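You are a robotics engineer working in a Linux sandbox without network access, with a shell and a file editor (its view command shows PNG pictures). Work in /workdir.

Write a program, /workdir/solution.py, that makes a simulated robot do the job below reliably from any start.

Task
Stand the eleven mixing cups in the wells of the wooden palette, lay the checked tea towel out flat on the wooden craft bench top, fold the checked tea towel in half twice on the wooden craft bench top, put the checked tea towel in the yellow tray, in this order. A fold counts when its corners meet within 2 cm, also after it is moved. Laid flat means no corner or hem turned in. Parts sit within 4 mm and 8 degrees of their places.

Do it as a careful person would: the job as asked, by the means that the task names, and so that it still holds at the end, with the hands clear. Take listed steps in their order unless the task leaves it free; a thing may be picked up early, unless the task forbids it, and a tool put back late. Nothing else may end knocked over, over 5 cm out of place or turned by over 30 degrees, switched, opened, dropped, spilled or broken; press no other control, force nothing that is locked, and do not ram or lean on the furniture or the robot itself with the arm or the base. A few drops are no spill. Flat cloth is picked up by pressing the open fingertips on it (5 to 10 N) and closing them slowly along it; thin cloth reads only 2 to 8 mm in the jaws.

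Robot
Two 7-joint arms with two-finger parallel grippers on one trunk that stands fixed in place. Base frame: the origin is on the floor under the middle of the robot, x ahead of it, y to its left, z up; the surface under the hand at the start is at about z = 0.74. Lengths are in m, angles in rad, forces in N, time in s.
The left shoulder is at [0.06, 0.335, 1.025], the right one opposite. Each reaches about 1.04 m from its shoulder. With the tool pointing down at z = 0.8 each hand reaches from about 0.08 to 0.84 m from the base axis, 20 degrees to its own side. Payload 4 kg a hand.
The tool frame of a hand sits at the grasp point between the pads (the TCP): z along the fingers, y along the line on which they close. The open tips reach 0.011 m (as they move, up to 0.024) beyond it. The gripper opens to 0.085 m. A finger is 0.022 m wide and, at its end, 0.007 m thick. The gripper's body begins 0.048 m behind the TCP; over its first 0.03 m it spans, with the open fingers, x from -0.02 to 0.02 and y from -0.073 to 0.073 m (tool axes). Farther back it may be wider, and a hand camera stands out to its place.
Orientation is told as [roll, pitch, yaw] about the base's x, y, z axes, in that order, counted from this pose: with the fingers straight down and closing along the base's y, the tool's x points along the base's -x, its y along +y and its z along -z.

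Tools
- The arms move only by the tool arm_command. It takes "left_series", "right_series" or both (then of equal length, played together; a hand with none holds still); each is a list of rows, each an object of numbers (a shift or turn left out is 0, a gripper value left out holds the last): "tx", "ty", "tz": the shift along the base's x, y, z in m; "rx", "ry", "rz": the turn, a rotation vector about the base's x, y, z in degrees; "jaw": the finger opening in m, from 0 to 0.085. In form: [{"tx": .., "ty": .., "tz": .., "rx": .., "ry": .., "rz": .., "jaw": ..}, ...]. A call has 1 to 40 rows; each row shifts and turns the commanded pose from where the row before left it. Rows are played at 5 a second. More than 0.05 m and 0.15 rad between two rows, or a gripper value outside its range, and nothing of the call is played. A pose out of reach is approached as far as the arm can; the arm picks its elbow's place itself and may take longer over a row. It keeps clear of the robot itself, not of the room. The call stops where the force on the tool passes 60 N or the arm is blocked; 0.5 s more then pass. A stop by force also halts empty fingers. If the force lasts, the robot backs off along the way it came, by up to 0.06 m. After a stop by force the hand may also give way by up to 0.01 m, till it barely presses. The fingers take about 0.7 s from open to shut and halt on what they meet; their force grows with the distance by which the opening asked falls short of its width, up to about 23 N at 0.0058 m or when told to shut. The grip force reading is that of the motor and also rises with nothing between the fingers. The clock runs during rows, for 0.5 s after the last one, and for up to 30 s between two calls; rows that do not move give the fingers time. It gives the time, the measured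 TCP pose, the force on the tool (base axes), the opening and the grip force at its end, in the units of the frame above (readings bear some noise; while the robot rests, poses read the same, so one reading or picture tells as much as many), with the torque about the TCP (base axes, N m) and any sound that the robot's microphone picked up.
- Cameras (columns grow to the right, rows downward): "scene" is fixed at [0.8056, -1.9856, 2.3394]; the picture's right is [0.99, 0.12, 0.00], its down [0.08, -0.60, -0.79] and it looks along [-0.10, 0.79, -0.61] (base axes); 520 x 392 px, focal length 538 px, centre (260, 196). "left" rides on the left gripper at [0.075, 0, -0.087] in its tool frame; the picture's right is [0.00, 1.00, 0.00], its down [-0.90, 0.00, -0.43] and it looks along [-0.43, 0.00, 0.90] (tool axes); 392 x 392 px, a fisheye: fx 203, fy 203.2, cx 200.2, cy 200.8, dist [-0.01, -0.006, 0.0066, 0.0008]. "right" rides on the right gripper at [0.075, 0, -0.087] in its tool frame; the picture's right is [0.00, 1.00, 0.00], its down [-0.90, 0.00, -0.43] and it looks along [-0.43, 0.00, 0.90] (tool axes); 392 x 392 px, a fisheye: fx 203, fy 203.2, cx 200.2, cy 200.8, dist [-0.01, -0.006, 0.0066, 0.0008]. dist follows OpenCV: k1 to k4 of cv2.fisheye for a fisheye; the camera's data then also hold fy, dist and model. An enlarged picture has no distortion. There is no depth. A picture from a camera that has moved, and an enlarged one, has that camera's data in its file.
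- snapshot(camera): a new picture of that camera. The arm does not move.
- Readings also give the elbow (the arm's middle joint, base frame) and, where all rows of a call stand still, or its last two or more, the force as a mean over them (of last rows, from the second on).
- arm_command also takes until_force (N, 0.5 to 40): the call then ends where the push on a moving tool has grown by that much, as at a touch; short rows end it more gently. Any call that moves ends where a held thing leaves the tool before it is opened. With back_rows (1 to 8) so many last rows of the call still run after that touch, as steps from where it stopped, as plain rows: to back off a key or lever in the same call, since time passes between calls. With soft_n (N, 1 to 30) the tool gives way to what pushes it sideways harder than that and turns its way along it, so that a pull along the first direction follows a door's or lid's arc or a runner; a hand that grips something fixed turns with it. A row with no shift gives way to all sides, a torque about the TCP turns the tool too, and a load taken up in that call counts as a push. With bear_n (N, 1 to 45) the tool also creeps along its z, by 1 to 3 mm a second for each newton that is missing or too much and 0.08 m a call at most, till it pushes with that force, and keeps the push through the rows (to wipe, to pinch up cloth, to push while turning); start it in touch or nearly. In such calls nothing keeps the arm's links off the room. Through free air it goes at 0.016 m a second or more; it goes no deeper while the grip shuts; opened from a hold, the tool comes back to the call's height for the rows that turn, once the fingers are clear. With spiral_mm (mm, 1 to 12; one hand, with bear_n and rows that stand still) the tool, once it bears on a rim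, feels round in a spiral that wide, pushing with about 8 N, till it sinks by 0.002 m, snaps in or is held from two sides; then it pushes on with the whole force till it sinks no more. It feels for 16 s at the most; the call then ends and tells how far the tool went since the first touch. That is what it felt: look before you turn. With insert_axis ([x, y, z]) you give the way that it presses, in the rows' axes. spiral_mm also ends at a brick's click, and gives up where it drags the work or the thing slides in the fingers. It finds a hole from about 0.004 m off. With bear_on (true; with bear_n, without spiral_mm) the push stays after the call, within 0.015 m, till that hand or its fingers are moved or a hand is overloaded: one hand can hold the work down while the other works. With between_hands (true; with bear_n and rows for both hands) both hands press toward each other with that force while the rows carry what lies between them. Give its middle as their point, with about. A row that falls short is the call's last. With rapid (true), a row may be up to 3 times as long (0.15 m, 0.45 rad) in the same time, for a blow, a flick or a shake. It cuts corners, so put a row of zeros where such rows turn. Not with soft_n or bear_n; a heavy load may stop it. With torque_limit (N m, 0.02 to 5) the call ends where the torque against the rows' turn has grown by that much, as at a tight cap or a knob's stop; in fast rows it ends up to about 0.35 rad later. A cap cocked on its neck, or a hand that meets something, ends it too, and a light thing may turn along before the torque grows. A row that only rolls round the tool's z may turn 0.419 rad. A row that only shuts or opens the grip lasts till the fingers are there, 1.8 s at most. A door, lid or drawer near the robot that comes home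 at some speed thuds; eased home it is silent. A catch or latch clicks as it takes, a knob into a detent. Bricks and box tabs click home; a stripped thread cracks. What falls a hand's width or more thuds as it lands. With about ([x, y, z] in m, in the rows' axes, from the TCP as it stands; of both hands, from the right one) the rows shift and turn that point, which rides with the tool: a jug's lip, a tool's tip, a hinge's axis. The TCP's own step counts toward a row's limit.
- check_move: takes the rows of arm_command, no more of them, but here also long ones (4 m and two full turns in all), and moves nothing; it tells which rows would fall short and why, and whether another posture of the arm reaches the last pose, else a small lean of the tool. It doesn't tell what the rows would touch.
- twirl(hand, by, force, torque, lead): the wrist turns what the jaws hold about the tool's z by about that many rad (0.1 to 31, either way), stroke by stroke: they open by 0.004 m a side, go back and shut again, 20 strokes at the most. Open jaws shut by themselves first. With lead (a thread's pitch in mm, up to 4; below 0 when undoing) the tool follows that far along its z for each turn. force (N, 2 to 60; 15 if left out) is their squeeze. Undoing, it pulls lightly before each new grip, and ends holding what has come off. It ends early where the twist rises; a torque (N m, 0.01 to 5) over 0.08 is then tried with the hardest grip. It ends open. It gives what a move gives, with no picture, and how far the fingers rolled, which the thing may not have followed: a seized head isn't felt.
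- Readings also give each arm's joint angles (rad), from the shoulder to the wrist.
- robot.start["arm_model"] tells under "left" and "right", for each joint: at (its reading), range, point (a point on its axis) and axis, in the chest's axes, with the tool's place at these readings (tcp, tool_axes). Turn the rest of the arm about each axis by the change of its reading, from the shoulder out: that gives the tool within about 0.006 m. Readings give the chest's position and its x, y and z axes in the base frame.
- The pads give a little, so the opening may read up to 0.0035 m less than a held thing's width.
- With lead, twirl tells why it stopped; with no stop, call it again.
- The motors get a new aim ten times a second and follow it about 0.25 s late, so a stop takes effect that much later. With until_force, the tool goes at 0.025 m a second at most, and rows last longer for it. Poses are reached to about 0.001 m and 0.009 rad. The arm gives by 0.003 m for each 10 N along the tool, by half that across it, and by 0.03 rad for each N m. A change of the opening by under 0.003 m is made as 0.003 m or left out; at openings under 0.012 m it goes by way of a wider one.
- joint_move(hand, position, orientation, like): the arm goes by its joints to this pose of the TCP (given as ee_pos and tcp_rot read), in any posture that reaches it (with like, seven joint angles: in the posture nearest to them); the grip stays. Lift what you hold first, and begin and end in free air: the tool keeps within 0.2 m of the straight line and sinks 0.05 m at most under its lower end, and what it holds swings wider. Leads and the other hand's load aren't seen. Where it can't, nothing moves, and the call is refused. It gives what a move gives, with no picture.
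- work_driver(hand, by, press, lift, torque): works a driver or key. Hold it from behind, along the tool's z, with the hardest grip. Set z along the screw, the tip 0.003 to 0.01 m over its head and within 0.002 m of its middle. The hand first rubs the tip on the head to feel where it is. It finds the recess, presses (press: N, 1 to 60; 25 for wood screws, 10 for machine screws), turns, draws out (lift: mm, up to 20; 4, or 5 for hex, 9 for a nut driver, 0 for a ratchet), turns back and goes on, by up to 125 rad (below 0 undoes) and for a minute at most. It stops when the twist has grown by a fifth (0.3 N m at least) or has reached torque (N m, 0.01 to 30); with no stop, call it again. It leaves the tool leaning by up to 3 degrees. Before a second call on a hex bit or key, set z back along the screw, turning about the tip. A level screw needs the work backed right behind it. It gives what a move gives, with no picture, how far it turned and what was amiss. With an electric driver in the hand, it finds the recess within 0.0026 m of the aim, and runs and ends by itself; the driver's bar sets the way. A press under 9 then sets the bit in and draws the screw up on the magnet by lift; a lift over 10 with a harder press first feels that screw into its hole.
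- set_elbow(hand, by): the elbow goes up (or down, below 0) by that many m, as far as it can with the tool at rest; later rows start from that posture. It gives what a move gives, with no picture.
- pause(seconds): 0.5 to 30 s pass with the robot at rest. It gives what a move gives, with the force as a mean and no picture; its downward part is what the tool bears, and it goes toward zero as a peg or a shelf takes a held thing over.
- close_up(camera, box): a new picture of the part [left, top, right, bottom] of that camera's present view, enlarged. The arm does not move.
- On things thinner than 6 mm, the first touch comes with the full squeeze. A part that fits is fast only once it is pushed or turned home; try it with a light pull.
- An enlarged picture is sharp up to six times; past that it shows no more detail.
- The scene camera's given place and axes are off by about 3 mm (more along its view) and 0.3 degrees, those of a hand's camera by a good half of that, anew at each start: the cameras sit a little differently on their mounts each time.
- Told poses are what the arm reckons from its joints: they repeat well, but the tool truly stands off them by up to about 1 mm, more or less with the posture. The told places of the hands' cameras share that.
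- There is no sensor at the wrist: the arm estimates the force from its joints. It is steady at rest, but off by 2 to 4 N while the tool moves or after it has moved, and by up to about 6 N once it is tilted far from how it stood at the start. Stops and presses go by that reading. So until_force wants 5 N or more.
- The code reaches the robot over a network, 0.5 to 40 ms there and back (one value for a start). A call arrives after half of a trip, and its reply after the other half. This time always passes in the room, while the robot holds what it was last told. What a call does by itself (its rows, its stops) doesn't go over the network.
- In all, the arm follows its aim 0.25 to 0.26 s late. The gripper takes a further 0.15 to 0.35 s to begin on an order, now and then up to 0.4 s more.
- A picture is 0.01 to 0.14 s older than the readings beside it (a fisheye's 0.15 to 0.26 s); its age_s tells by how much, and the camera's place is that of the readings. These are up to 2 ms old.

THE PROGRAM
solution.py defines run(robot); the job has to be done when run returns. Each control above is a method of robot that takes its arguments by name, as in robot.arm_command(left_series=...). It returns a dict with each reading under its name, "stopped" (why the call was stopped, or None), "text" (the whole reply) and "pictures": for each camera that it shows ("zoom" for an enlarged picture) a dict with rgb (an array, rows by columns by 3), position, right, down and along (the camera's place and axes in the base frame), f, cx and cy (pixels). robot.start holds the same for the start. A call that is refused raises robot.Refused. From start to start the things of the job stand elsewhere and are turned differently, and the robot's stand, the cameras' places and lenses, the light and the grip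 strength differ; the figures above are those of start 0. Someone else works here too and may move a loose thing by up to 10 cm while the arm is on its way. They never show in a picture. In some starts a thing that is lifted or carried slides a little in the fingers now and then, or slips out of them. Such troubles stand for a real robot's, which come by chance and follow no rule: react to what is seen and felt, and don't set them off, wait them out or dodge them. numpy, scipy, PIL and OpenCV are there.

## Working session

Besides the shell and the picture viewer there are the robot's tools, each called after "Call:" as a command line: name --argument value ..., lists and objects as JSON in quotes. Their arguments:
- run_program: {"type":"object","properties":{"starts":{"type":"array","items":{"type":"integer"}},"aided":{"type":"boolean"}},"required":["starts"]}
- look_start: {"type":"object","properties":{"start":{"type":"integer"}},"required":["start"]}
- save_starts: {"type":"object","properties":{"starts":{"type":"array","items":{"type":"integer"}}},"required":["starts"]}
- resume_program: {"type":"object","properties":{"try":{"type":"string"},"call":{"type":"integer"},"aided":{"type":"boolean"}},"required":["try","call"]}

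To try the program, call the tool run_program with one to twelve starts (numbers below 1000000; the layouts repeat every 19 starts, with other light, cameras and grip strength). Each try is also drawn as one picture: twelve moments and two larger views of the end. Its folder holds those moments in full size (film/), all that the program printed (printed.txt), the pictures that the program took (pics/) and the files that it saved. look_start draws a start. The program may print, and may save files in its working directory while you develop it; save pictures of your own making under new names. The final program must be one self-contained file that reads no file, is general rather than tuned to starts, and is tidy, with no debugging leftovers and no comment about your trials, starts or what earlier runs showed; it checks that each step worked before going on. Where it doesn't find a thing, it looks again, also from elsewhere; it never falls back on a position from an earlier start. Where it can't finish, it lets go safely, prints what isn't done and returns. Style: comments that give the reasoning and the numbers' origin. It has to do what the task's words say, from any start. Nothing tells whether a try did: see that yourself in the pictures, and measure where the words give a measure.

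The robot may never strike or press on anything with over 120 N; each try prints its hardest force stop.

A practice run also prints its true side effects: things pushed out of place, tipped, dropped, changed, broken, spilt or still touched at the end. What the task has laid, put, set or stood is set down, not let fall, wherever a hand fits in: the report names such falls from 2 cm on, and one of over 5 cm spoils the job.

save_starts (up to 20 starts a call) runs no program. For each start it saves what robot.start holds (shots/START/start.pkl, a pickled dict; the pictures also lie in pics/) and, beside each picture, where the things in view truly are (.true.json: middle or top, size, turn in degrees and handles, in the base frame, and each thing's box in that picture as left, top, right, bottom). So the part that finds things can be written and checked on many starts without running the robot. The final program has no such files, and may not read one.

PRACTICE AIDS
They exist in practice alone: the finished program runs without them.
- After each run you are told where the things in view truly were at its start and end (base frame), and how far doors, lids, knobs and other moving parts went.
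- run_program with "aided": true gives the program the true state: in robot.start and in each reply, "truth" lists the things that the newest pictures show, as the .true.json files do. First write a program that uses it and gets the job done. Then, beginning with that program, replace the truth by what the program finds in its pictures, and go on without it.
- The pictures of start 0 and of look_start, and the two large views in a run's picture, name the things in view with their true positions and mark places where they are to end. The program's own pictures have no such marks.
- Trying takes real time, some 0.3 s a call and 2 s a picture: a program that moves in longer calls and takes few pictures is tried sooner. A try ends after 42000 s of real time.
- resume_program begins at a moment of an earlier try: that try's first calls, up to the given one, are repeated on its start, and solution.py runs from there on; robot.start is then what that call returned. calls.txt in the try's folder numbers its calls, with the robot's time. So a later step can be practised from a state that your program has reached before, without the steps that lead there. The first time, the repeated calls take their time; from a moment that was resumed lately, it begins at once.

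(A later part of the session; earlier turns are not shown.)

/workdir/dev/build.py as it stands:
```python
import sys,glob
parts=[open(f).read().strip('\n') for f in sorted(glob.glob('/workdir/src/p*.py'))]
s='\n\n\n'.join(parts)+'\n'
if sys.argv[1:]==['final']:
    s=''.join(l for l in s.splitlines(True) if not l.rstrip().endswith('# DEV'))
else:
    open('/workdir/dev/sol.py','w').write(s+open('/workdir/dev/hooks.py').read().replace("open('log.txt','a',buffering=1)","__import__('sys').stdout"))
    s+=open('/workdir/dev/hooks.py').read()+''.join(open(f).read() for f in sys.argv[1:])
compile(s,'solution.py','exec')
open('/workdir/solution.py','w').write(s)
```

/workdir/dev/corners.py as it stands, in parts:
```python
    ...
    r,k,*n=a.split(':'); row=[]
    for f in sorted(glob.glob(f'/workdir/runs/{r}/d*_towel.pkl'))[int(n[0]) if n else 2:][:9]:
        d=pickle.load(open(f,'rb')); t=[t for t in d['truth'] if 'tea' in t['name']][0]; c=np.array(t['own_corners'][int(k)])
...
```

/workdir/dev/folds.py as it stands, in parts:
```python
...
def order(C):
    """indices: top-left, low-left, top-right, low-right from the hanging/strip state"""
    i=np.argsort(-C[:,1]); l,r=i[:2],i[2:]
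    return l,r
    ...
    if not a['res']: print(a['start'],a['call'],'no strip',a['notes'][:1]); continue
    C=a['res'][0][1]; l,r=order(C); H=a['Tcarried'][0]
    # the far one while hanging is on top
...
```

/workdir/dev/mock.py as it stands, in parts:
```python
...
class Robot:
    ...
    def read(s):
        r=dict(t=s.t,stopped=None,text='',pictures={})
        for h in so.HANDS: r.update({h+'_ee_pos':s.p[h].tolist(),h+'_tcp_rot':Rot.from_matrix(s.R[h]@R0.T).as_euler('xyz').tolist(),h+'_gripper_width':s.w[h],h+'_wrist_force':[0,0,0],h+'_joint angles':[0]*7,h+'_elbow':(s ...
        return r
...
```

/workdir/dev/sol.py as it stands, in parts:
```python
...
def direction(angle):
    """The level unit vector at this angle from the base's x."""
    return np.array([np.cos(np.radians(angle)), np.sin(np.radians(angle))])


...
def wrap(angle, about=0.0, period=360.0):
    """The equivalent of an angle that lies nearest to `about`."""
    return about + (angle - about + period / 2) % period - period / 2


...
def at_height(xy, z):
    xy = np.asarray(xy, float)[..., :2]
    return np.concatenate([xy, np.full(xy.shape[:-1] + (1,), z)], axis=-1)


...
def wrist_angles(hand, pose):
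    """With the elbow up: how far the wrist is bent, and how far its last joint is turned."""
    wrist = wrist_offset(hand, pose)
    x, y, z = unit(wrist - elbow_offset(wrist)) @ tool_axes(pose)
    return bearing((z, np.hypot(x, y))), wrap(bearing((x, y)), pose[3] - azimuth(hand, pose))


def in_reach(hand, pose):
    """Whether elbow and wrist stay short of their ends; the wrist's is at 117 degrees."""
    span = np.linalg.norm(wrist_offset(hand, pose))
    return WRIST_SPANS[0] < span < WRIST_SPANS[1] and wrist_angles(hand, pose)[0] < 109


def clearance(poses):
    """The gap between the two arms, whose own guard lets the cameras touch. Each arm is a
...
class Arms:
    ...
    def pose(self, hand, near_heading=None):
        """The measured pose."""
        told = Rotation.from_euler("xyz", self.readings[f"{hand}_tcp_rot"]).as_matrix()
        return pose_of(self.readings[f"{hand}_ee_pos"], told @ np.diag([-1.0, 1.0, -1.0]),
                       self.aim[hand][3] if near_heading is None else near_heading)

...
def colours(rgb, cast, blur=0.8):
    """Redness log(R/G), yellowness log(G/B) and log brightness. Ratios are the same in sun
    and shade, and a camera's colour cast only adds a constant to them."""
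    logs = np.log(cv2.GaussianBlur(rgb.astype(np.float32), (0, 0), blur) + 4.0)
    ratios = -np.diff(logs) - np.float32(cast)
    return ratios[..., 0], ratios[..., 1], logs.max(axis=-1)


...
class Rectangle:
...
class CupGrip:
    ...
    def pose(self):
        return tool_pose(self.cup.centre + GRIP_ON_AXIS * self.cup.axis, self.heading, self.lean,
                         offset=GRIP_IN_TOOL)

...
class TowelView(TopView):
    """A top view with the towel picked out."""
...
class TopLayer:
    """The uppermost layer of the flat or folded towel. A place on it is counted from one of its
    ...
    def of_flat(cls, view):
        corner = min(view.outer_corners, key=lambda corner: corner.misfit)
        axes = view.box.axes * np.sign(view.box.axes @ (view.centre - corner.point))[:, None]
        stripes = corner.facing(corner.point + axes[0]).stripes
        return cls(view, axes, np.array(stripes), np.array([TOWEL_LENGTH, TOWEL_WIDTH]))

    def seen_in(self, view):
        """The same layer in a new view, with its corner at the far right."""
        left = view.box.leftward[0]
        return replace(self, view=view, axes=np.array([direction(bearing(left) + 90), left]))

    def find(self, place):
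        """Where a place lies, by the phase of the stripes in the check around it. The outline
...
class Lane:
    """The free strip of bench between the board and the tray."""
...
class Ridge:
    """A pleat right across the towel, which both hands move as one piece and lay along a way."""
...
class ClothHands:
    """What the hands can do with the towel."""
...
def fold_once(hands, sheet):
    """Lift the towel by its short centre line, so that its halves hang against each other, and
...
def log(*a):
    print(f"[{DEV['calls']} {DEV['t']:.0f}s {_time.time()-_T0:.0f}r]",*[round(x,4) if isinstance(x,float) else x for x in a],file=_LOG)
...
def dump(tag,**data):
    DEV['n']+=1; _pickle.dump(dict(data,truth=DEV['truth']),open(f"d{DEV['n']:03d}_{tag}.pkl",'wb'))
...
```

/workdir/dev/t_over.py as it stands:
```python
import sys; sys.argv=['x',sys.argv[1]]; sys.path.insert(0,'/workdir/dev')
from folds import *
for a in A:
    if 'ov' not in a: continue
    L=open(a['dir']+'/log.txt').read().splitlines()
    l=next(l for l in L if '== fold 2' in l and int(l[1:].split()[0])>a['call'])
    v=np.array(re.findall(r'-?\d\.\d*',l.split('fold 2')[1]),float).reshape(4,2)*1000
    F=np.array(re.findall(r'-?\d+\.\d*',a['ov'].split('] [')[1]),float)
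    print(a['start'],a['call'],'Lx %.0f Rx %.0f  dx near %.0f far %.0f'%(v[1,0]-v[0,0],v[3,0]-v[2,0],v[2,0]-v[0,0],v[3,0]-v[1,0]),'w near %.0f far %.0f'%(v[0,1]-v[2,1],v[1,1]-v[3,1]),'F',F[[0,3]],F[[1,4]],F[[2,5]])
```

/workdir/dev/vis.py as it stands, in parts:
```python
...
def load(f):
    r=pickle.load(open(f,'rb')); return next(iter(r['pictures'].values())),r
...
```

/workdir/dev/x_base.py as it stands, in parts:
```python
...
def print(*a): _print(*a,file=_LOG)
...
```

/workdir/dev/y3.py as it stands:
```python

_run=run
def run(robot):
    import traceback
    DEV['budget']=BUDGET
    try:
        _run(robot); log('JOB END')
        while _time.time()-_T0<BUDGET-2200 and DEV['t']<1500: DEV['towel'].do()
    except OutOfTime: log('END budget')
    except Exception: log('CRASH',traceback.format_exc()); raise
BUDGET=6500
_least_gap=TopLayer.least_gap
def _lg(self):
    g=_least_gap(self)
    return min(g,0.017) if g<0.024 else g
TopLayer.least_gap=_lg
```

```bash
cd /workdir; cat >> dev/t_over.py <<'E'
print()
for a in A:
    if 'over' not in a: continue
    L=open(a['dir']+'/log.txt').read().splitlines()
    l=next(l for l in L if '== fold 2' in l and int(l[1:].split()[0])>a['call'])
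    v=np.array(re.findall(r'-?\d\.\d*',l.split('fold 2')[1]),float).reshape(4,2)*1000
    C=a['res'][0][1]; l,r=order(C); l=l[np.argsort(-a['gripped'][l,2])]
    P=[x for x in a['res'] if 'share 0.2' in x[2] or 'share 0.3' in x[2]][0][1]
    f=lambda V,o:' '.join('(%3d %3d %2d)'%tuple(np.round(q-[*o,741])) for q in V)
    print(a['start'],'%4d'%a['call'],'strip',f(C[l],v[1]),'grip',f(a['gripped'][l],v[1]),'over',f(a['over'][l],v[3]),'end',f(P[l],v[3]),'low',f(P[r],v[3]),a['ov'][8:24])
E
python3 dev/t_over.py 074 | tail -24
```

```text
703  348 strip ( -2  -3  1) ( -4  -2  0) grip ( -8  -7 30) ( -5  -9 27) over (-14  35 46) (-11  36 44) end (-12  -5  4) ( -7   4  7) low ( -5   8  0) (-12   2  0) 0.0027, 0.0024] 
703  857 strip ( -2  -4 11) ( -7  -8  7) grip ( -7  -4 32) ( -6 -13 24) over (-17  34 47) (-12  37 37) end (-22 -20  0) (-12   3  3) low ( -5  12  9) ( -8   1  0) 0.0027, 0.0024] 
704  516 strip (  2   2 11) ( -8   0  0) grip ( -2  -6 31) ( -6  -8 27) over (-10  35 47) (-12  37 43) end ( -6 -12  2) ( -4   5 18) low ( -6   9  2) (-14   5  0) 0.0032, 0.0024] 
704  694 strip ( -2  -8  0) ( -8   2  3) grip ( -6  -9 29) ( -4  -8 28) over (-12  34 42) (-10  36 44) end (-10  -2  7) ( -8  -2  8) low ( -4   8  1) ( -8   6  0) 0.0029, 0.0024] 
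705  455 strip ( -6   0  0) ( -1  -9  0) grip (-10  -7 28) ( -5 -12 25) over (-15  36 48) (-10  35 40) end (-13  -3  5) (-13  -5  3) low ( -5  11  0) ( -4   6  1) 0.0024, 0.0024] 
706  644 strip ( -5   2  3) (  2 -14  2) grip ( -8  -7 28) (  2 -20 20) over (-15  36 45) ( -4  35 26) end ( -6   2 10) ( -4  10  9) low (-36  44  0) ( -1   5  0) 0.0029, 0.0024] 
706 1015 strip ( -4   1  2) (  0 -11  3) grip ( -9  -6 30) ( -5 -10 29) over (-15  37 49) (-11  36 43) end ( -9   2 16) (-10   2 14) low (-18  21  0) ( -1   1  6) 0.0029, 0.0024] 
707  425 strip ( -4  -4 11) (-10  -2  0) grip ( -4 -10 28) (-11  -9 27) over (-10  36 42) (-17  37 44) end (-12  -8  3) (-15  -3  8) low (-12  -7  0) ( -7  -8  1) 0.0027, 0.0025] 
708  363 strip ( -1  -2  4) (-11   0  0) grip ( -7  -5 32) (-11  -9 28) over (-19  30 48) (-23  32 45) end (-52  74 25) (-28  65 21) low (-11   7 12) (-26  -3  0) 0.0029, 0.0023] 
708  747 strip (-17   0  7) (-16 -16  2) grip (-14 -10 27) ( -4 -11 27) over (-20  36 45) (-10  36 42) end (-18  -5 14) (-16 -10 14) low (-28  18  0) ( -2   2  2) 0.0029, 0.0023] 
709  403 strip (-10   2  2) ( -1  -6  1) grip (-19  -4 34) (-12  -9 32) over (-27  35 53) (-19  34 45) end (-19  -5  4) (-15  -6  2) low ( -7  14  0) (  0   9  2) 0.0024, 0.0024] 
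710  491 strip (-10  -1  0) (  1  -4  1) grip (-11 -10 27) (  0 -11 27) over (-19  35 44) ( -8  35 41) end (-13  -2 10) (-12  -7  2) low (-14   4  0) ( -2   2  1) 0.0025, 0.0025] 
710  623 strip (  2   0  9) (  0  -2  0) grip (  1  -6 34) (  3 -12 26) over (-10  31 48) ( -6  34 39) end (-14 -14  0) ( -2  12  7) low ( -8  11  0) (-28   1  0) 0.0025, 0.0027] 
710  869 strip ( -4  -2  0) (  2 -16  3) grip ( -8  -8 28) ( -1 -18 22) over (-14  37 46) ( -7  36 33) end (-10   2  7) (-11  -1  3) low (-10  12  0) ( -4   3  1) 0.0027, 0.0025] 
711  369 strip ( -2   0  2) (-12   2  0) grip ( -4  -5 31) (-11  -8 28) over (-10  35 47) (-17  37 45) end ( -9 -10  0) (-12  -2  5) low (-15   8  0) ( -9   4  3) 0.0022, 0.0019] 
711  854 strip (  0  -2  4) ( -6  -5  3) grip ( -6  -6 33) ( -7 -12 27) over (-14  36 46) (-15  38 40) end (-11  -3  6) ( -9  10 11) low ( -8  16  8) (-18   7  0) 0.0022, 0.0019] 
712  419 strip (-19   3  0) ( -5 -10 13) grip (-14  -8 28) ( -3 -14 24) over (-20  36 47) ( -9  36 38) end (-16   5 12) ( -8   7  3) low (-10  16  0) ( -4   6  2) 0.0027, 0.0023] 
712  627 strip ( -9  -6 15) (-18   2  0) grip ( -7  -6 30) (-17  -5 29) over (-13  36 45) (-23  36 47) end (-12  -8  0) (-17  -2  9) low ( -3  15  0) ( -9  12  0) 0.0027, 0.0023] 
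712 1031 strip ( -4  -1 14) (-19 -17  0) grip (-18   0 36) (-10  -7 28) over (-23  35 55) (-15  38 46) end (-22 -18  1) (-13  -1 15) low ( -7  12  0) (-14   6  0) 0.003, 0.0019] [
713  395 strip (-13   0  5) ( -1 -13  0) grip (-12  -9 27) ( -1 -16 22) over (-17  36 44) ( -6  36 31) end (-10   4  3) ( -5   7  3) low (-12  13  0) ( -7   1  1) 0.0028, 0.0024] 
713  676 strip (-11   2  0) ( -1  -9  2) grip (-12  -7 29) ( -5 -13 25) over (-16  36 49) ( -9  36 41) end (-13  -2  6) ( -9  -2  2) low ( -9  13  0) ( -3   4  2) 0.0028, 0.0024] 
713 1099 strip (-11   0  0) ( -1  -3  3) grip (-13  -8 27) ( -5  -9 27) over (-18  38 46) (-10  37 43) end (-12   3 11) (-11  -3  2) low (-13  12  0) ( -6   7  1) 0.0028, 0.0024] 
714  411 strip (  2  -2  1) ( -2   0  0) grip ( -6  -8 29) ( -8  -7 28) over (-12  36 44) (-14  37 46) end ( -8  -3  0) ( -4   1  3) low ( -4  10  2) ( -8  10  0) 0.0029, 0.0025] 
```

```bash
cd /workdir; cat dev/m22.py | head -40; cat dev/ed.py; grep -h "yellow tray\|board" runs/074_start707/log.txt | head -3; grep -h "  ridge" runs/074*/log.txt | cut -c1-130 | head -50; sed -n 1,139p src/p3*
```

```text
# kinematic check of PageTurn, without vision
import sys; Y=float(sys.argv[1]); X=float(sys.argv[2]); sys.argv=['x','614','none']
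src=open('/workdir/dev/mock.py').read(); src=src[:src.index("    def render")]
exec(src)
r=Robot(); r.snapshot=lambda camera: dict(stopped=None,pictures={}); 
so.hand_shot=lambda *a,**k:None
arms=so.Arms(r)
for h in so.HANDS: arms.go_home(h)
class H: pass
hands=H(); hands.arms=arms; hands.rest=lambda h: arms.move({h:so.resting_pose(h,-90*so.SIDE[h])},rapid=True); hands.held={}; hands.check_hold=lambda *a:None
arms.move({'right':so.viewing_pose('right',(X+0.1,Y),0.33,90),'left':so.resting_pose('left',-90)},rapid=True)
v=H(); v.square_corner=lambda a,b: np.array([X+0.1+0.1*a,Y+0.148*b])
t=so.PageTurn(hands,v)
for f in ('take_loop','take_corners','turn_over','leave'): print('==',f); getattr(t,f)()
print('== back_out'); t.take_loop(); t.take_corners(); print('...'); t.back_out()
def sub(f,*pairs):
    import glob
    f=glob.glob('/workdir/src/'+f+'*')[0] if not f.startswith('dev') else '/workdir/'+f; s=open(f).read()
    for a,b in zip(pairs[::2],pairs[1::2]):
        if isinstance(a,tuple):
            assert s.count(a[0])==1,(f,a[0],s.count(a[0])); i=s.index(a[0]); j=s.index(a[1],i+1) if a[1] else len(s); s=s[:i]+b+s[j:]
        else:
            assert s.count(a)==1,(f,a,s.count(a)); s=s.replace(a,b)
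    open(f,'w').write(s)
[10 21s 19r] green board Rectangle(centre=array([ 0.5603, -0.3772]), angle=0.0, size=(0.3435, 0.2655))
[13 23s 22r] green board Rectangle(centre=array([ 0.561 , -0.3765]), angle=0.0, size=(0.3435, 0.2655))
[30 38s 45r] green board Rectangle(centre=array([ 0.5633, -0.3772]), angle=0.0, size=(0.3435, 0.2655))
[349 457s 856r]   ridge [('left', array([0.6493, 0.0386]), -180, 0), ('right', array([0.4337, 0.0394]), 0, 10)]
[418 562s 1302r]   ridge [('left', array([ 0.541 , -0.0201]), -2, 0), ('right', array([ 0.4118, -0.0156]), 178, -10)]
[802 1162s 4155r]   ridge [('left', array([0.5564, 0.1491]), -91, 0), ('right', array([ 0.5522, -0.0624]), 89, 0)]
[858 1243s 4450r]   ridge [('left', array([0.573 , 0.1501]), -90, 0), ('right', array([ 0.5722, -0.0637]), 90, 0)]
[517 665s 1723r]   ridge [('left', array([ 0.4347, -0.0553]), -1, 10), ('right', array([ 0.6499, -0.0583]), 179, 0)]
[695 954s 3147r]   ridge [('left', array([ 0.4381, -0.0563]), -1, 10), ('right', array([ 0.6514, -0.0592]), 179, 0)]
[764 1060s 3502r]   ridge [('left', array([ 0.533 , -0.0408]), 3, 0), ('right', array([ 0.4039, -0.0468]), 183, -10)]
[1088 1505s 5289r]   ridge [('left', array([ 0.4334, -0.0538]), -1, 10), ('right', array([ 0.6477, -0.0571]), 179, 0)]
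[1223 1721s 6470r]   ridge [('left', array([ 0.43  , -0.0585]), 0, 10), ('right', array([ 0.6468, -0.0574]), 180, 0)]
[456 575s 1579r]   ridge [('left', array([0.556 , 0.0023]), -89, 0), ('right', array([ 0.5605, -0.2134]), 91, 0)]
[524 676s 1947r]   ridge [('left', array([ 0.5369, -0.0459]), 0, 0), ('right', array([ 0.4077, -0.0459]), 180, -10)]
[646 935s 3648r]   ridge [('left', array([ 0.4354, -0.0604]), 1, 20), ('right', array([ 0.6491, -0.0571]), 1, 0)]
[1017 1469s 5854r]   ridge [('left', array([ 0.4345, -0.0596]), 0, 20), ('right', array([ 0.6484, -0.0578]), 0, 0)]
[1085 1582s 6264r]   ridge [('left', array([ 0.5388, -0.0405]), 0, 0), ('right', array([ 0.4096, -0.0414]), 180, -10)]
[426 557s 1407r]   ridge [('left', array([0.5688, 0.0939]), -88, 0), ('right', array([ 0.576 , -0.1124]), 92, 0)]
[495 660s 1808r]   ridge [('left', array([ 0.545 , -0.0465]), -2, 0), ('right', array([ 0.4159, -0.0427]), 178, -10)]
[364 469s 1370r]   ridge [('left', array([ 0.4248, -0.0529]), -1, 10), ('right', array([ 0.6382, -0.0561]), 179, 0)]
[550 747s 2749r]   ridge [('left', array([ 0.4313, -0.0584]), 2, 20), ('right', array([ 0.6383, -0.0495]), 2, 0)]
[748 1048s 3950r]   ridge [('left', array([ 0.4287, -0.0598]), 0, 10), ('right', array([ 0.641 , -0.0594]), 180, 0)]
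[404 536s 1312r]   ridge [('left', array([0.5754, 0.1625]), -91, 0), ('right', array([ 0.5701, -0.0495]), 89, 0)]
[492 699s 1740r]   ridge [('left', array([ 0.4252, -0.0592]), -1, 10), ('right', array([ 0.6402, -0.0615]), 179, 0)]
[624 902s 2706r]   ridge [('left', array([ 0.4219, -0.0595]), 0, 10), ('right', array([ 0.6366, -0.0578]), 180, 0)]
[813 1188s 3868r]   ridge [('left', array([ 0.4282, -0.0527]), 4, 30), ('right', array([ 0.6365, -0.0376]), 4, 0)]
[870 1274s 4171r]   ridge [('left', array([0.5601, 0.0381]), -90, 0), ('right', array([ 0.5583, -0.1746]), 90, 0)]
[939 1376s 4487r]   ridge [('left', array([ 0.5305, -0.0385]), 3, 0), ('right', array([ 0.4014, -0.0445]), 183, -10)]
[370 480s 1344r]   ridge [('left', array([ 0.4351, -0.11  ]), 1, 20), ('right', array([ 0.6496, -0.1076]), 1, 0)]
[855 1264s 5075r]   ridge [('left', array([ 0.5605, -0.0096]), -89, 0), ('right', array([ 0.5645, -0.2241]), 91, 0)]
[924 1371s 5490r]   ridge [('left', array([ 0.5374, -0.0394]), 2, 0), ('right', array([ 0.4083, -0.0431]), 182, -10)]
[421 564s 1485r]   ridge [('left', array([ 0.4233, -0.062 ]), 1, 20), ('right', array([ 0.6358, -0.0592]), 1, 0)]
[628 899s 3106r]   ridge [('left', array([ 0.4214, -0.055 ]), -1, 10), ('right', array([ 0.6354, -0.059 ]), 179, 0)]
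[1032 1549s 6357r]   ridge [('left', array([ 0.4232, -0.0563]), 0, 10), ('right', array([ 0.6381, -0.0581]), 180, 0)]
[396 551s 1472r]   ridge [('left', array([ 0.4389, -0.1075]), 0, 20), ('right', array([ 0.6537, -0.1068]), 0, 0)]
[464 662s 1916r]   ridge [('left', array([ 0.5377, -0.031 ]), 2, 0), ('right', array([ 0.4087, -0.0367]), 182, -10)]
[677 988s 3289r]   ridge [('left', array([ 0.5654, -0.0058]), -88, 0), ('right', array([ 0.5737, -0.2183]), 92, 0)]
[745 1103s 3665r]   ridge [('left', array([ 0.538, -0.043]), 1, 0), ('right', array([ 0.4088, -0.0456]), 181, -10)]
[1100 1632s 6192r]   ridge [('left', array([ 0.4411, -0.1096]), 0, 20), ('right', array([ 0.6559, -0.1085]), 0, 0)]
[1168 1745s 6595r]   ridge [('left', array([ 0.5342, -0.033 ]), 3, 0), ('right', array([ 0.4051, -0.0387]), 183, -10)]
[412 544s 1423r]   ridge [('left', array([ 0.5524, -0.0053]), -89, 0), ('right', array([ 0.5572, -0.2212]), 91, 0)]
[481 654s 1885r]   ridge [('left', array([ 0.5329, -0.0397]), 3, 0), ('right', array([ 0.404 , -0.0474]), 183, -10)]
# ----------------------------------------------------------------------------------------
# The bench, the green board and the tray. Their sizes are measured, their places are not
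# known beforehand.
# ----------------------------------------------------------------------------------------

BOARD_SIZE, BOARD_Z = (0.35, 0.27), BENCH_Z + 0.011
TRAY_SIZE, TRAY_FLOOR_Z, TRAY_RIM_Z = (0.27, 0.22), BENCH_Z + 0.004, BENCH_Z + 0.024
TRAY_YELLOWNESS = 0.55  # the tray's is above 0.65, the woods' below 0.45 even in the shade


@dataclass
class Rectangle:
    centre: np.ndarray
    angle: float  # of the long side
    size: tuple

    @classmethod
    def around(cls, points):
        centre, size, angle = cv2.minAreaRect(np.asarray(points, np.float32) * 1000)
        if size[0] < size[1]:
            size, angle = size[::-1], angle + 90
        return cls(np.array(centre) / 1000, wrap(angle, period=180), tuple(np.array(size) / 1000))

    @property
    def axes(self):
        return np.array([direction(self.angle), direction(self.angle + 90)])

    @property
    def corners(self):
        signs = np.array([[-1, -1], [1, -1], [1, 1], [-1, 1]])
        return self.centre + (signs * self.size / 2) @ self.axes

    @property
    def leftward(self):
        """Its axis that is nearest to the base's y, and its length along that."""
        side = np.argmax(np.abs(self.axes[:, 1]))
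        return self.axes[side] * np.sign(self.axes[side, 1]), self.size[side]

    def outside(self, xy):
        """How far points lie beyond the sides; negative inside."""
        local = (np.asarray(xy)[..., :2] - self.centre) @ self.axes.T
        return np.max(np.abs(local) - np.array(self.size) / 2, axis=-1)


def board_mask(view):
    """The board has a redness of -0.23, and everything else on the bench none or more."""
    green = opened(view.seen & (view.redness < -0.12) & (view.yellowness > 0.0), 1)
    return largest_part(closed(green, 0.02 / view.cell))


def tray_mask(view):
    yellow = view.seen & (view.yellowness > TRAY_YELLOWNESS) & (view.redness < 0.4)
    return ndimage.binary_fill_holes(largest_part(opened(yellow, 2)))


def find_rectangle(eyes, hand, name, mask_of, size, z, near=None):
    """Find a coloured rectangle of known size: look, move over what shows of it and look
    again until it shows whole. Where nothing shows, the hand searches its side of the bench."""
    side = SIDE[hand]
    search = [(0.48, 0.33 * side), (0.48, 0.05 * side), (0.62, 0.33 * side), (0.40, 0.45 * side)]
    spot = search.pop(0) if near is None else near
    for _ in range(8):
        eyes.arms.move({hand: viewing_pose(hand, spot, 0.43)}, jaw=JAW_MAX, rapid=True)
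        view = TopView([eyes.snapshot(hand)], np.subtract(spot, (0.3, 0.45)),
                       np.add(spot, (0.3, 0.45)), z, 0.0015)
        mask = mask_of(view)
        if view.area(mask) > 0.1 * size[0] * size[1]:
            found = Rectangle.around(view.outline(mask))
            log(name, found)  # DEV
            whole = np.abs(np.subtract(found.size, size)).max() < 0.02
            if whole and np.linalg.norm(found.centre - spot) < 0.06:
                return Rectangle(found.centre, found.angle, size), view
            if np.linalg.norm(found.centre - spot) > 0.01:
                spot = found.centre
                continue
        if not search:
            break
        spot = search.pop(0)
    raise Trouble(f"the {name} was not found")


def find_board(eyes, near=None):
    return find_rectangle(eyes, "right", "green board", board_mask, BOARD_SIZE, BOARD_Z, near)


def find_tray(eyes, near=None):
    return find_rectangle(eyes, "left", "yellow tray", tray_mask, TRAY_SIZE, TRAY_RIM_Z, near)


def near_edge(view):
    """The least x of the bench top in a view; the floor before it is grey."""
    wood = view.seen & (view.yellowness > WOOD_COLOUR[1] / 2) & (view.redness > 0.03)
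    xy = view.at_level(view.xy[opened(wood, 0.006 / view.cell)], BENCH_Z)
    return np.percentile(xy[:, 0], 0.5)


def follow_tray(eyes, tray):
    """Where the tray is now, from as much of it as the left hand sees from where it stands:
    somebody may have moved it while the arm was on its way."""
    view = TopView([eyes.snapshot("left")], tray.centre - 0.3, tray.centre + 0.3, TRAY_RIM_Z, 0.003)
    uncovered = view.seen & (view.yellowness > WOOD_COLOUR[1] - 0.05)
    xy, yellow = view.xy[uncovered], view.yellowness[uncovered] > TRAY_YELLOWNESS
    before = np.array([*tray.centre, tray.angle])

    def agreement(fit):
        inside = np.clip(0.5 - Rectangle(fit[:2], fit[2], TRAY_SIZE).outside(xy) / 0.01, 0, 1)
        # What the picture does not decide stays as it was.
        return -np.abs(inside - yellow).sum() - np.abs(fit - before) @ [1000, 1000, 2]

    fit = climb(agreement, before, [0.03, 0.03, 5])
    log('follow tray', fit - before)  # DEV
    return Rectangle(fit[:2], fit[2], TRAY_SIZE) if np.linalg.norm(fit[:2] - tray.centre) > 0.012 else tray


def wall_grip(tray):
    """The pose that holds the tray by the middle of its right-hand wall, which is 3 mm thick."""
    leftward, breadth = tray.leftward
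    wall = tray.centre - (breadth / 2 - 0.002) * leftward
    return tool_pose(at_height(wall, TRAY_FLOOR_Z + 0.009), bearing(leftward) - 90, offset=SHUT_TIP)


def slide_tray(eyes, tray, goal):
    """Slide the tray on to the rectangle `goal`, and return where it is then seen."""
    arms = eyes.arms
    for _ in range(5):
        grip = wall_grip(tray)
        if np.linalg.norm(tray.centre - goal.centre) < 0.012 and abs(grip - wall_grip(goal))[3] < 4:
            return tray
        arms.move({"left": shifted(grip, z=0.07)}, jaw=0.024, rapid=True)
        if follow_tray(eyes, tray) is tray:
            arms.move({"left": shifted(grip, z=0.02)})
            if arms.move({"left": grip}, until_force=10):
                arms.set_jaws(["left"], 0, 0, 0)
                if 0.001 < arms.opening("left") < 0.006:
                    arms.move({"left": wall_grip(goal)}, step=0.02)
                arms.set_jaws(["left"], 0.02)
        arms.shift(["left"], z=0.07)
        tray, _ = find_tray(eyes, goal.centre)
    raise Trouble("the tray did not slide to where it should")
```

```bash
cd /workdir; python3 dev/build.py dev/y3.py; cat > dev/t_f1map.py <<'E'
import sys; sys.path.insert(0,'/workdir/dev'); import numpy as np, sol as so
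so.log=lambda *a:None
class Stop(Exception): pass
def plan(cx,cy,ang,edge=0.28,right=None):
    right=cy-0.235 if right is None else right
    lane=so.Lane(edge,right,so.Rectangle(np.array([0.55,right+0.62]),0.,so.TRAY_SIZE))
    H=so.ClothHands.__new__(so.ClothHands); H.lane=lane; H.held={}
    class A:
        def can_move(s,p): return True
    H.arms=A()
    def pinch(g): raise Stop(g)
    H.pinch=pinch
    class S: pass
    s=S(); s.axes=np.array([so.direction(ang),so.direction(ang+90)]); c=np.array([cx,cy])
    s.find=lambda p: c+(np.array(p)-[so.TOWEL_LENGTH/2,so.TOWEL_WIDTH/2])@s.axes
    s.view=S(); s.view.box=so.Rectangle(c,ang,(0.39,0.29))
    try: so.fold_once(H,s)
    except Stop as e:
        g=e.args[0]; near=min(g,key=lambda q:q.point[0])
        return '%s%+03d%+03d%s'%(near.hand[0],g[0].lean,g[1].lean,'s' if abs(so.wrap(g[0].heading-g[1].heading))<90 else ' ')
    except so.Trouble: return '  ----  '
if __name__=='__main__':
  for edge in (0.25,0.35):
    for ang in (84,88,92,96,0,5,-5):
        for dx in (-0.02,0,0.02):
            cx=max(edge+0.025,0.36)+(0.0244+0.146 if ang>45 else 0.195)+dx
            print(edge,'%3d'%ang,'%.3f'%cx,' '.join(plan(cx,cy,ang,edge) for cy in np.arange(-0.14,0.08,0.02)))
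E
time python3 dev/t_f1map.py
```

```text
0.25  84 0.510 l+00-10s l+00-10s l+00+00  l+00+00  l+00+00  l+00+00  l+00+00  l+00+00  l+00+00  l+00+00  r+00+20s r+00+20s
0.25  84 0.530 l+00-10s l+00-10s l+00-10s l+00+00  l+00+00  l+00+00  l+00+00  l+00+00  l+00+00  r+00+20s r+00+20s r+00+20s
0.25  84 0.550 l+10+00s l+10+00s l+10+00  l+10+00  l+00+00  l+00+00  l+00+00  l+00+00    ----   r+00+20s r+00+20s r+00+20s
0.25  88 0.510 l+10+00s l+10+00s l+00-10s l+00-10s l+10+00  l+00+00  r+00+00  r+00+00  l+00+00  l+00+00  r+00+10s r+00+10s
0.25  88 0.530 l+10-10s l+10+00s l+10+00s l+10+00  l+10+00  l+10+00  l+00+00  l+00+00  l+00+00  r+00+10  r+00+10s r+00+10s
0.25  88 0.550 l+20+00s l+10+00s l+10+00s l+10+00s l+10+00  l+10+00  l+00+00    ----     ----   r+00+10s r+00+10s r+00+20s
0.25  92 0.510 l+20+00s l+20+00s l+10+00s l+10+00s l+10+00s r+00+00  r+00+00  r+00+00  r+00+00  r+00+00  r+00+10  r+00+10 
0.25  92 0.530 l+20+00s l+20+00s l+20+00s l+10+00s l+10+00s l+10+00  l+10+00  r+00+00  r+00+00  r+00+00  r+00+10  r+00+10 
0.25  92 0.550 l+30+00s l+20+00s l+20+00s l+20+00s l+10+00s l+10+00s l+10+00    ----     ----   r+00+10  r+00+10  r+00+10s
0.25  96 0.510 l+30+00s l+30+00s l+20+00s l+20+00s l+20+00s r+00+00  r+00+00  r+00+00  r+00+00  r+00+00  r+00+00  r+00+00 
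0.25  96 0.530   ----   l+30+00s l+20+00s l+20+00s l+20+00s l+20+00s r+00+00  r+00+00  r+00+00  r+00+00  r+00+00  r+00+00 
0.25  96 0.550   ----     ----   l+30+00s l+30+00s l+20+00s l+20+00s   ----     ----   r+00+00  r+00+00  r+00+00  r+00+10 
0.25   0 0.535 l+00+00  l+00+00  l+00+00  l+00+00  l+00+00  l+00+00  l+00+00  l+00+00  l+00+00  l+00+00  l+00+00  l+00+00 
0.25   0 0.555 l+00+00  l+00+00  l+00+00  l+00+00  l+00+00  l+00+00  l+00+00  l+00+00  l+00+00  l+00+00  l+00+00  l+00+00 
0.25   0 0.575 l+00+00  l+00+00  l+00+00  l+00+00  l+00+00  l+00+00  l+00+00  l+00+00  l+00+00  l+00+00  l+00+00  l+00+00 
0.25   5 0.535 l+00+00  l+00+00  l+00+00  l+00+00  l+00+00  l+00+00  l+00+00  l+00+00  l+00+00  l+00+00  l+00+00  l+00+00 
0.25   5 0.555 l+00+00  l+00+00  l+00+00  l+00+00  l+00+00  l+00+00  l+00+00  l+00+00  l+00+00  l+00+00  l+00+00  l+00+00 
0.25   5 0.575 l+00+00  l+00+00  l+00+00  l+00+00  l+00+00  l+00+00  l+00+00  l+00+00  l+00+00  l+00+00  l+00+00  l+00+00 
0.25  -5 0.535 r+00+00  r+00+00  r+00+00  r+00+00  r+00+00  r+00+00  r+00+00  r+00+00  r+00+00  r+00+00  r+00+00  r+00+00 
0.25  -5 0.555 r+00+00  r+00+00  r+00+00  r+00+00  r+00+00  r+00+00  r+00+00  r+00+00  r+00+00  r+00+00  r+00+00  r+00+00 
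0.25  -5 0.575 r+00+00  r+00+00  r+00+00  r+00+00  r+00+00  r+00+00  r+00+00  r+00+00  r+00+00  r+00+00  r+00+00  r+00+00 
0.35  84 0.525 l+00-10s l+00-10s l+00-10s l+00+00  l+00+00  l+00+00  l+00+00  l+00+00  l+00+00  l+00+00  r+00+20s r+00+20s
0.35  84 0.545 l+10+00s l+10+00  l+10+00  l+10+00  l+00+00  l+00+00  l+00+00  l+00+00    ----   r+00+20s r+00+20s r+00+20s
0.35  84 0.565 l+10+00s l+10+00s l+10+00  l+10+00  l+00+00  l+00+00    ----     ----     ----     ----     ----   r+00+30s
0.35  88 0.525 l+10+00s l+10+00s l+00-10s l+10+00  l+10+00  l+10+00  l+00+00  l+00+00  l+00+00  r+00+10  r+00+10s r+00+10s
0.35  88 0.545 l+20+00s l+10+00s l+10+00s l+10+00  l+10+00  l+10+00  l+00+00  l+00+00    ----   r+00+10s r+00+10s r+00+20s
0.35  88 0.565 l+20+00s l+20+00s l+10+00s l+10+00s l+10+00  l+10+00    ----     ----     ----     ----   r+00+10s r+00+20s
0.35  92 0.525 l+20+00s l+20+00s l+20+00s l+10+00s l+10+00s l+10+00  r+00+00  r+00+00  r+00+00  r+00+00  r+00+10  r+00+10 
0.35  92 0.545 l+20+00s l+20+00s l+20+00s l+20+00s l+10+00s l+10+00s l+10+00    ----   r+00+00  r+00+10  r+00+10  r+00+10 
0.35  92 0.565 l+30+00s l+20+00s l+20+00s l+20+00s l+20+00s   ----     ----     ----     ----     ----   r+00+10  r+00+10s
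0.35  96 0.525   ----   l+30+00s l+20+00s l+20+00s l+20+00s l+20+00s r+00+00  r+00+00  r+00+00  r+00+00  r+00+00  r+00+00 
0.35  96 0.545   ----   l+30+00s l+30+00s l+20+00s l+20+00s l+20+00s l+20+00s   ----   r+00+00  r+00+00  r+00+00  r+00+10 
0.35  96 0.565   ----     ----   l+30+00s l+30+00s l+20+00s   ----     ----     ----     ----   r+00+00  r+00+00  r+00+10 
0.35   0 0.550 l+00+00  l+00+00  l+00+00  l+00+00  l+00+00  l+00+00  l+00+00  l+00+00  l+00+00  l+00+00  l+00+00  l+00+00 
0.35   0 0.570 l+00+00  l+00+00  l+00+00  l+00+00  l+00+00  l+00+00  l+00+00  l+00+00  l+00+00  l+00+00  l+00+00  l+00+00 
0.35   0 0.590 l+00+00  l+00+00  l+00+00  l+00+00  l+00+00  l+00+00  l+00+00  l+00+00  l+00+00  l+00+00  l+00+00  l+00+00 
0.35   5 0.550 l+00+00  l+00+00  l+00+00  l+00+00  l+00+00  l+00+00  l+00+00  l+00+00  l+00+00  l+00+00  l+00+00  l+00+00 
0.35   5 0.570 l+00+00  l+00+00  l+00+00  l+00+00  l+00+00  l+00+00  l+00+00  l+00+00  l+00+00  l+00+00  l+00+00  l+00+00 
0.35   5 0.590 l+00+00  l+00+00  l+00+00  l+00+00  l+00+00  l+00+00  l+00+00  l+00+00  l+00+00  l+00+00  l+00+00  l+00+00 
0.35  -5 0.550 r+00+00  r+00+00  r+00+00  r+00+00  r+00+00  r+00+00  r+00+00  r+00+00  r+00+00  r+00+00  r+00+00  r+00+00 
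0.35  -5 0.570 r+00+00  r+00+00  r+00+00  r+00+00  r+00+00  r+00+00  r+00+00  r+00+00  r+00+00  r+00+00  r+00+00  r+00+00 
0.35  -5 0.590 r+00+00  r+00+00  r+00+00  r+00+00  r+00+00  r+00+00  r+00+00  r+00+00  r+00+00  r+00+00  r+00+00  r+00+00 
real	0m12.675s
user	0m12.766s
sys	0m0.060s
```

```bash
cd /workdir; cat > dev/t_f1why.py <<'E'
import sys; sys.path.insert(0,'/workdir/dev')
from t_f1map import *
def cf(self,stations):
    out=[]
    for k,station in enumerate(stations):
        poses={g.hand:self.pose(g,*station) for g in self.grips}
        b,t=np.transpose([so.wrist_angles(h,p) for h,p in poses.items()])
        if b.min()<10: out.append(f'{k}bend')
        if abs(t).max()>155: out.append(f'{k}tw{abs(t).max():.0f}')
        if so.clearance(poses)<so.LEAST_CLEARANCE: out.append(f'{k}cl{1000*so.clearance(poses):.0f}')
        for h,p in poses.items():
            if not so.in_reach(h,p): out.append(f'{k}reach{h[0]}')
    if len(out)<=3: print([(g.hand[0],round(g.point[0],2),round(g.heading),g.lean) for g in self.grips],round(self.turn),out)
    return not out
so.Ridge.can_follow=cf
plan(0.55,0.0,88)
E
python3 dev/t_f1why.py
```

```text
[('l', 0.66, -182, 0), ('r', 0.44, -2, 0)] 92 ['1cl11', '1reachl']
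[('l', 0.66, -2, 0), ('r', 0.44, -2, 0)] 92 ['1cl11', '1reachl']
[('l', 0.44, -2, 0), ('r', 0.66, 178, 0)] -88 ['1reachr']
[('l', 0.44, -2, 0), ('r', 0.66, -2, 0)] -88 ['1reachr']
[('l', 0.66, -182, 0), ('r', 0.44, -2, 10)] 92 ['1reachl']
[('l', 0.66, -2, 0), ('r', 0.44, -2, 10)] 92 ['1reachl']
[('l', 0.44, -2, 0), ('r', 0.66, 178, 10)] -88 ['0reachr', '1reachr', '2reachr']
[('l', 0.44, -2, 0), ('r', 0.66, -2, -10)] -88 ['0reachr', '1reachr', '2reachr']
[('l', 0.66, -182, 10), ('r', 0.44, -2, 0)] 92 ['0reachl', '1reachl', '2reachl']
[('l', 0.66, -2, -10), ('r', 0.44, -2, 0)] 92 ['0reachl', '1reachl', '2reachl']
[('l', 0.44, -2, 10), ('r', 0.66, 178, 0)] -88 ['1reachr']
[('l', 0.44, -2, 10), ('r', 0.66, -2, 0)] -88 ['1reachr']
[('l', 0.66, -182, 10), ('r', 0.44, -2, 10)] 92 ['0reachl', '1reachl', '2reachl']
[('l', 0.66, -2, -10), ('r', 0.44, -2, 10)] 92 ['0reachl', '1reachl', '2reachl']
[('l', 0.44, -2, 10), ('r', 0.66, 178, 10)] -88 ['0reachr', '1reachr', '2reachr']
[('l', 0.44, -2, 10), ('r', 0.66, -2, -10)] -88 ['0reachr', '1reachr', '2reachr']
[('l', 0.66, -182, 0), ('r', 0.44, -2, 20)] 92 ['1reachl']
[('l', 0.66, -2, 0), ('r', 0.44, -2, 20)] 92 ['1reachl']
[('l', 0.44, -2, 0), ('r', 0.66, 178, 20)] -88 ['0reachr', '1reachr', '2reachr']
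[('l', 0.44, -2, 0), ('r', 0.66, -2, -20)] -88 ['0reachr', '1reachr', '2reachr']
[('l', 0.66, -182, 20), ('r', 0.44, -2, 0)] 92 ['0reachl', '1reachl', '2reachl']
[('l', 0.66, -2, -20), ('r', 0.44, -2, 0)] 92 ['0reachl', '1reachl', '2reachl']
[('l', 0.44, -2, 20), ('r', 0.66, 178, 0)] -88 ['1reachr']
[('l', 0.44, -2, 20), ('r', 0.66, -2, 0)] -88 ['1reachr']
[('l', 0.66, -182, 10), ('r', 0.44, -2, 20)] 92 ['0reachl', '1reachl', '2reachl']
[('l', 0.66, -2, -10), ('r', 0.44, -2, 20)] 92 ['0reachl', '1reachl', '2reachl']
[('l', 0.44, -2, 10), ('r', 0.66, 178, 20)] -88 ['0reachr', '1reachr', '2reachr']
[('l', 0.44, -2, 10), ('r', 0.66, -2, -20)] -88 ['0reachr', '1reachr', '2reachr']
[('l', 0.66, -182, 20), ('r', 0.44, -2, 10)] 92 ['0reachl', '1reachl', '2reachl']
[('l', 0.66, -2, -20), ('r', 0.44, -2, 10)] 92 ['0reachl', '1reachl', '2reachl']
[('l', 0.44, -2, 20), ('r', 0.66, 178, 10)] -88 ['0reachr', '1reachr', '2reachr']
[('l', 0.44, -2, 20), ('r', 0.66, -2, -10)] -88 ['0reachr', '1reachr', '2reachr']
[('l', 0.66, -182, 20), ('r', 0.44, -2, 20)] 92 ['0reachl', '1reachl', '2reachl']
[('l', 0.66, -2, -20), ('r', 0.44, -2, 20)] 92 ['0reachl', '1reachl', '2reachl']
[('l', 0.44, -2, 20), ('r', 0.66, 178, 20)] -88 ['0reachr', '1reachr', '2reachr']
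[('l', 0.44, -2, 20), ('r', 0.66, -2, -20)] -88 ['0reachr', '1reachr', '2reachr']
[('l', 0.66, -182, 0), ('r', 0.44, -2, 30)] 92 ['1reachl']
[('l', 0.66, -2, 0), ('r', 0.44, -2, 30)] 92 ['1reachl']
[('l', 0.44, -2, 0), ('r', 0.66, 178, 30)] -88 ['0reachr', '1reachr', '2reachr']
[('l', 0.44, -2, 0), ('r', 0.66, -2, -30)] -88 ['0reachr', '1reachr', '2reachr']
[('l', 0.44, -2, 30), ('r', 0.66, 178, 0)] -88 ['1reachr']
[('l', 0.44, -2, 30), ('r', 0.66, -2, 0)] -88 ['1reachr']
[('l', 0.66, -182, 10), ('r', 0.44, -2, 30)] 92 ['0reachl', '1reachl', '2reachl']
[('l', 0.66, -2, -10), ('r', 0.44, -2, 30)] 92 ['0reachl', '1reachl', '2reachl']
[('l', 0.44, -2, 10), ('r', 0.66, 178, 30)] -88 ['0reachr', '1reachr', '2reachr']
[('l', 0.44, -2, 10), ('r', 0.66, -2, -30)] -88 ['0reachr', '1reachr', '2reachr']
[('l', 0.44, -2, 30), ('r', 0.66, 178, 10)] -88 ['0reachr', '1reachr', '2reachr']
[('l', 0.44, -2, 30), ('r', 0.66, -2, -10)] -88 ['0reachr', '1reachr', '2reachr']
[('l', 0.66, -182, 20), ('r', 0.44, -2, 30)] 92 ['0reachl', '1reachl', '2reachl']
[('l', 0.66, -2, -20), ('r', 0.44, -2, 30)] 92 ['0reachl', '1reachl', '2reachl']
[('l', 0.44, -2, 20), ('r', 0.66, 178, 30)] -88 ['0reachr', '1reachr', '2reachr']
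[('l', 0.44, -2, 20), ('r', 0.66, -2, -30)] -88 ['0reachr', '1reachr', '2reachr']
[('l', 0.44, -2, 30), ('r', 0.66, 178, 20)] -88 ['0reachr', '1reachr', '2reachr']
[('l', 0.44, -2, 30), ('r', 0.66, -2, -20)] -88 ['0reachr', '1reachr', '2reachr']
[('l', 0.44, -2, 30), ('r', 0.66, 178, 30)] -88 ['0reachr', '1reachr', '2reachr']
[('l', 0.44, -2, 30), ('r', 0.66, -2, -30)] -88 ['0reachr', '1reachr', '2reachr']
```

```bash
cd /workdir; cat > dev/est_data.py <<'E'
# cache the views of each fold attempt: python3 dev/est_data.py RUN
import sys,pickle,os; sys.path.insert(0,'/workdir/dev')
from folds import *
import sol as so
so.log=lambda *a:None; so.dev_gap=lambda *a:None
def view_at(d,call,z,before=False):
    F={int(f.split('_')[-1][:-4]):f for f in glob.glob(d+'/v*_towel_*.jpg')}
    c=max(k for k in F if k<=call); D=pickle.load(open(d+'/d'+os.path.basename(F[c])[1:4]+'_towel.pkl','rb'))
    return so.TowelView(D['pictures'],D['low'],D['high'],D['edge_x'],z)
def labels(a):
    C=a['res'][0][1]; H=a['Tcarried'][0]; F=a['flat']
    sides=[np.linalg.norm(F[(i+1)%4]-F[i]) for i in range(4)]
    k=int(np.argmin([sides[0]+sides[2],sides[1]+sides[3]])); h1,h2=[k,k+1],[k+2,(k+3)%4]
    top,low=(h1,h2) if H[h1,0].mean()>H[h2,0].mean() else (h2,h1)
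    tl,tr=sorted(top,key=lambda i:-C[i,1]); bl,br=sorted(low,key=lambda i:-C[i,1])
    return [bl,tl,tr,br]
def best_layer(view,size):
    # the stripe senses that fit best stand in for the tracked ones
    def score(st):
        L=so.TopLayer(view,None,np.array(st),np.array(size)).seen_in(view)
        p=np.array(size)/2; return np.linalg.norm(L.find(p)-view.centre),L
    return min((score(st) for st in so.itertools.product((1,-1),repeat=2)),key=lambda q:q[0])[1]
if __name__=='__main__':
    out=[]
    for a in A:
        if not a['res']: continue
        o=labels(a); r=dict(name=f"{a['start']}@{a['call']}",flat=view_at(a['dir'],a['call'],so.CLOTH_Z),flatC=a['flat'][o])
        r['strip']=view_at(a['dir'],a['res'][0][0],so.CLOTH_Z+so.LAYER); r['stripC']=a['res'][0][1][o]; r['packets']=[]
        seen=set()
        for n,C,s in a['res']:
            if ('share 0.2' in s or 'share 0.3' in s) and n not in seen:
                seen.add(n); tray=len(seen)>2
                r['packets'].append((view_at(a['dir'],n,so.TRAY_FLOOR_Z+4*so.LAYER if tray else so.CLOTH_Z+3*so.LAYER),C[o]))
        out.append(r)
    for r in out:
        for v in [r['flat'],r['strip']]+[p[0] for p in r['packets']]:
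            for k in ('redness','yellowness','brightness'): delattr(v,k)
    pickle.dump(out,open(f'/tmp/est_{run}.pkl','wb'))
    print(len(out))
E
time python3 dev/est_data.py 074; ls -la /tmp/est_074.pkl
```

```text
28
-rw-r--r-- 1 agent agent 345565330 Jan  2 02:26 /tmp/est_074.pkl
real	0m5.757s
user	0m4.757s
sys	0m0.882s
```

```bash
cd /workdir; cat > dev/t_est.py <<'E'
import sys,pickle; sys.argv=['x','074']; sys.path.insert(0,'/workdir/dev')
from est_data import *
R=pickle.load(open('/tmp/est_074.pkl','rb')); X=[]
for r in R:
    v=r['flat']; P=np.array([c.point for c in v.outer_corners])*1000; F=r['flatC']; C=r['stripC']
    bl,tl,tr,br=[np.argmin(np.linalg.norm(P-q[:2],axis=1)) for q in F]
    sh=lambda Q:(np.sum((Q[0]-Q[2])**2)-np.sum((Q[1]-Q[3])**2))/4/293
    L=so.TopLayer.of_flat(v)
    places=np.array(list(so.itertools.product(*(np.linspace(0.04,side-0.04,round(side/so.CHECK)) for side in L.size))))
    pts=np.array([L.find(p) for p in places]); M=np.linalg.lstsq(so.at_height(places,1),pts,rcond=None)[0]
    Q=so.at_height([[0,0],[L.size[0],0],L.size,[0,L.size[1]]],1)@M*1000
    Q=Q[[np.argmin(np.linalg.norm(Q-q[:2],axis=1)) for q in F]]
    skew=(C[0,1]-C[1,1]+C[3,1]-C[2,1])/2
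    X.append([sh(F[:,:2]),sh(P[[bl,tl,tr,br]]),sh(Q),skew]); print(r['name'],np.round(X[-1],1),(F[:,2]-741).round())
X=np.array(X)
for k in range(3):
    p=np.polyfit(X[:,k],X[:,3],1); print(p,np.std(X[:,3]-np.polyval(p,X[:,k])))
E
python3 dev/t_est.py
```

```text
703@348 [-2.2 -0.5 -3.5 -3.5] [0. 0. 1. 0.]
703@801 [-19.9 -13.  -17.2 -19. ] [0. 2. 7. 1.]
703@857 [-13.4  -7.4  -9.4  -9.5] [ 0.  6. 11.  0.]
704@516 [-8.5 -3.2 -8.7 -1.5] [9. 8. 1. 0.]
704@694 [-2.5 -3.  -3.4  4. ] [0. 0. 0. 4.]
704@1087 [ -9.8  -4.  -10.3 -25.5] [10.  2.  3.  7.]
704@1222 [-12.4  -2.8  -3.  -25. ] [12.  6. 11.  0.]
705@455 [3.5 3.2 4.9 6.5] [0. 0. 1. 0.]
706@644 [13.9 11.  11.2 29. ] [ 1.  0.  0. 14.]
706@1015 [14.2  6.4  7.3 15.5] [ 0.  1.  2. 13.]
707@425 [-4.1 -8.9 -4.4  2.5] [ 0. 11.  1.  8.]
708@363 [-2.  -4.  -2.7 -1.5] [0. 3. 5. 5.]
708@548 [19.8 16.  22.4 23.5] [ 0.  0.  0. 12.]
708@747 [ 9.1  3.3  1.  17.5] [ 0.  0.  0. 16.]
709@403 [10.7  8.7 13.8  7. ] [0. 0. 0. 0.]
710@491 [ 1.2  2.4 -3.8  2.5] [4. 0. 0. 0.]
710@623 [-0.7 -2.9 -0.3 -5.5] [ 0. 10.  0.  0.]
710@810 [20.4 23.  26.1 23.5] [0. 3. 0. 2.]
710@869 [13.1 12.4 18.4 13. ] [0. 5. 0. 3.]
711@369 [-1.9 -1.3  6.4  3.5] [1. 0. 0. 0.]
711@854 [-3.2 -2.7 -4.8 -7. ] [0. 2. 9. 7.]
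712@419 [ 3.5  0.9 10.  11.5] [7. 8. 0. 0.]
712@627 [-4.4 -6.7 -6.7  3. ] [7. 9. 0. 1.]
712@1031 [-12.5  -6.6  -9.4  -9.5] [12.  9.  0.  5.]
713@395 [ -6.8  -7.2  -9.1 -12. ] [0. 0. 0. 0.]
713@676 [ 5.7  6.  10.5 10. ] [0. 1. 0. 1.]
713@1099 [-1.1 -0.9 -1.9  4. ] [0. 4. 0. 0.]
714@411 [-2.4  0.4 -1.3  1. ] [0. 0. 8. 1.]
[1.1966 1.7641] 5.926777101195858
[1.3124 1.213 ] 8.391869623304771
[1.0258 0.8978] 8.056164823373722
```

```bash
cd /workdir; cp -r src src_bak19; cat dev/y11.py; cat dev/e22.py; sed -n '643,648p' runs/074_start706/calls.txt | cut -c1-150; sed -n '547,553p' runs/074_start708/calls.txt | cut -c1-150; head -3 runs/074_start708/calls.txt | cut -c1-200
```

```text
# resume experiments on 027_start614 call 105 (flat towel)
def setup(robot):
    global _T0
    _T0=_time.time()
    eyes=Eyes(Arms(robot)); arms=eyes.arms
    eyes.cast={'right':np.array([0.0791,0.1072]),'left':np.array([0.051,0.0786])}
    for h in HANDS: arms.resync(h,-45*SIDE[h]); eyes.snapshot(h)
    job=TowelJob.__new__(TowelJob); job.eyes=eyes; job.done=set()
    job.lane=Lane(0.35,-0.1965,Rectangle(np.array([0.5495,0.4246]),0,TRAY_SIZE)); job.hands=ClothHands(eyes,job.lane)
    job.tray_home=Rectangle(np.array([0.5501,0.2801]),4.3,TRAY_SIZE); job.tray_aside=job.lane.tray
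    DEV['arms']=arms
    return job
def run(robot):
    import traceback
    try: experiment(setup(robot))
    except Exception: log('CRASH',traceback.format_exc()[-700:])
def experiment(job):
    hands = job.hands
    packet = fold_again(hands, fold_once(hands, TopLayer.of_flat(hands.look())))
    job.check_folds(packet)
    job.put_away(packet)
    log('END', job.done)
643 935.0 s close_up
644 935.1 s close_up
645 935.7 s check_move
646 935.8 s check_move
647 940.0 s arm_command
648 941.3 s arm_command
547 746.8 s close_up
548 746.9 s close_up
549 747.4 s check_move
550 747.4 s check_move
551 751.5 s arm_command
552 752.9 s arm_command
553 759.4 s arm_command
1 7.4 s joint_move
2 8.6 s pause
3 8.6 s snapshot
```

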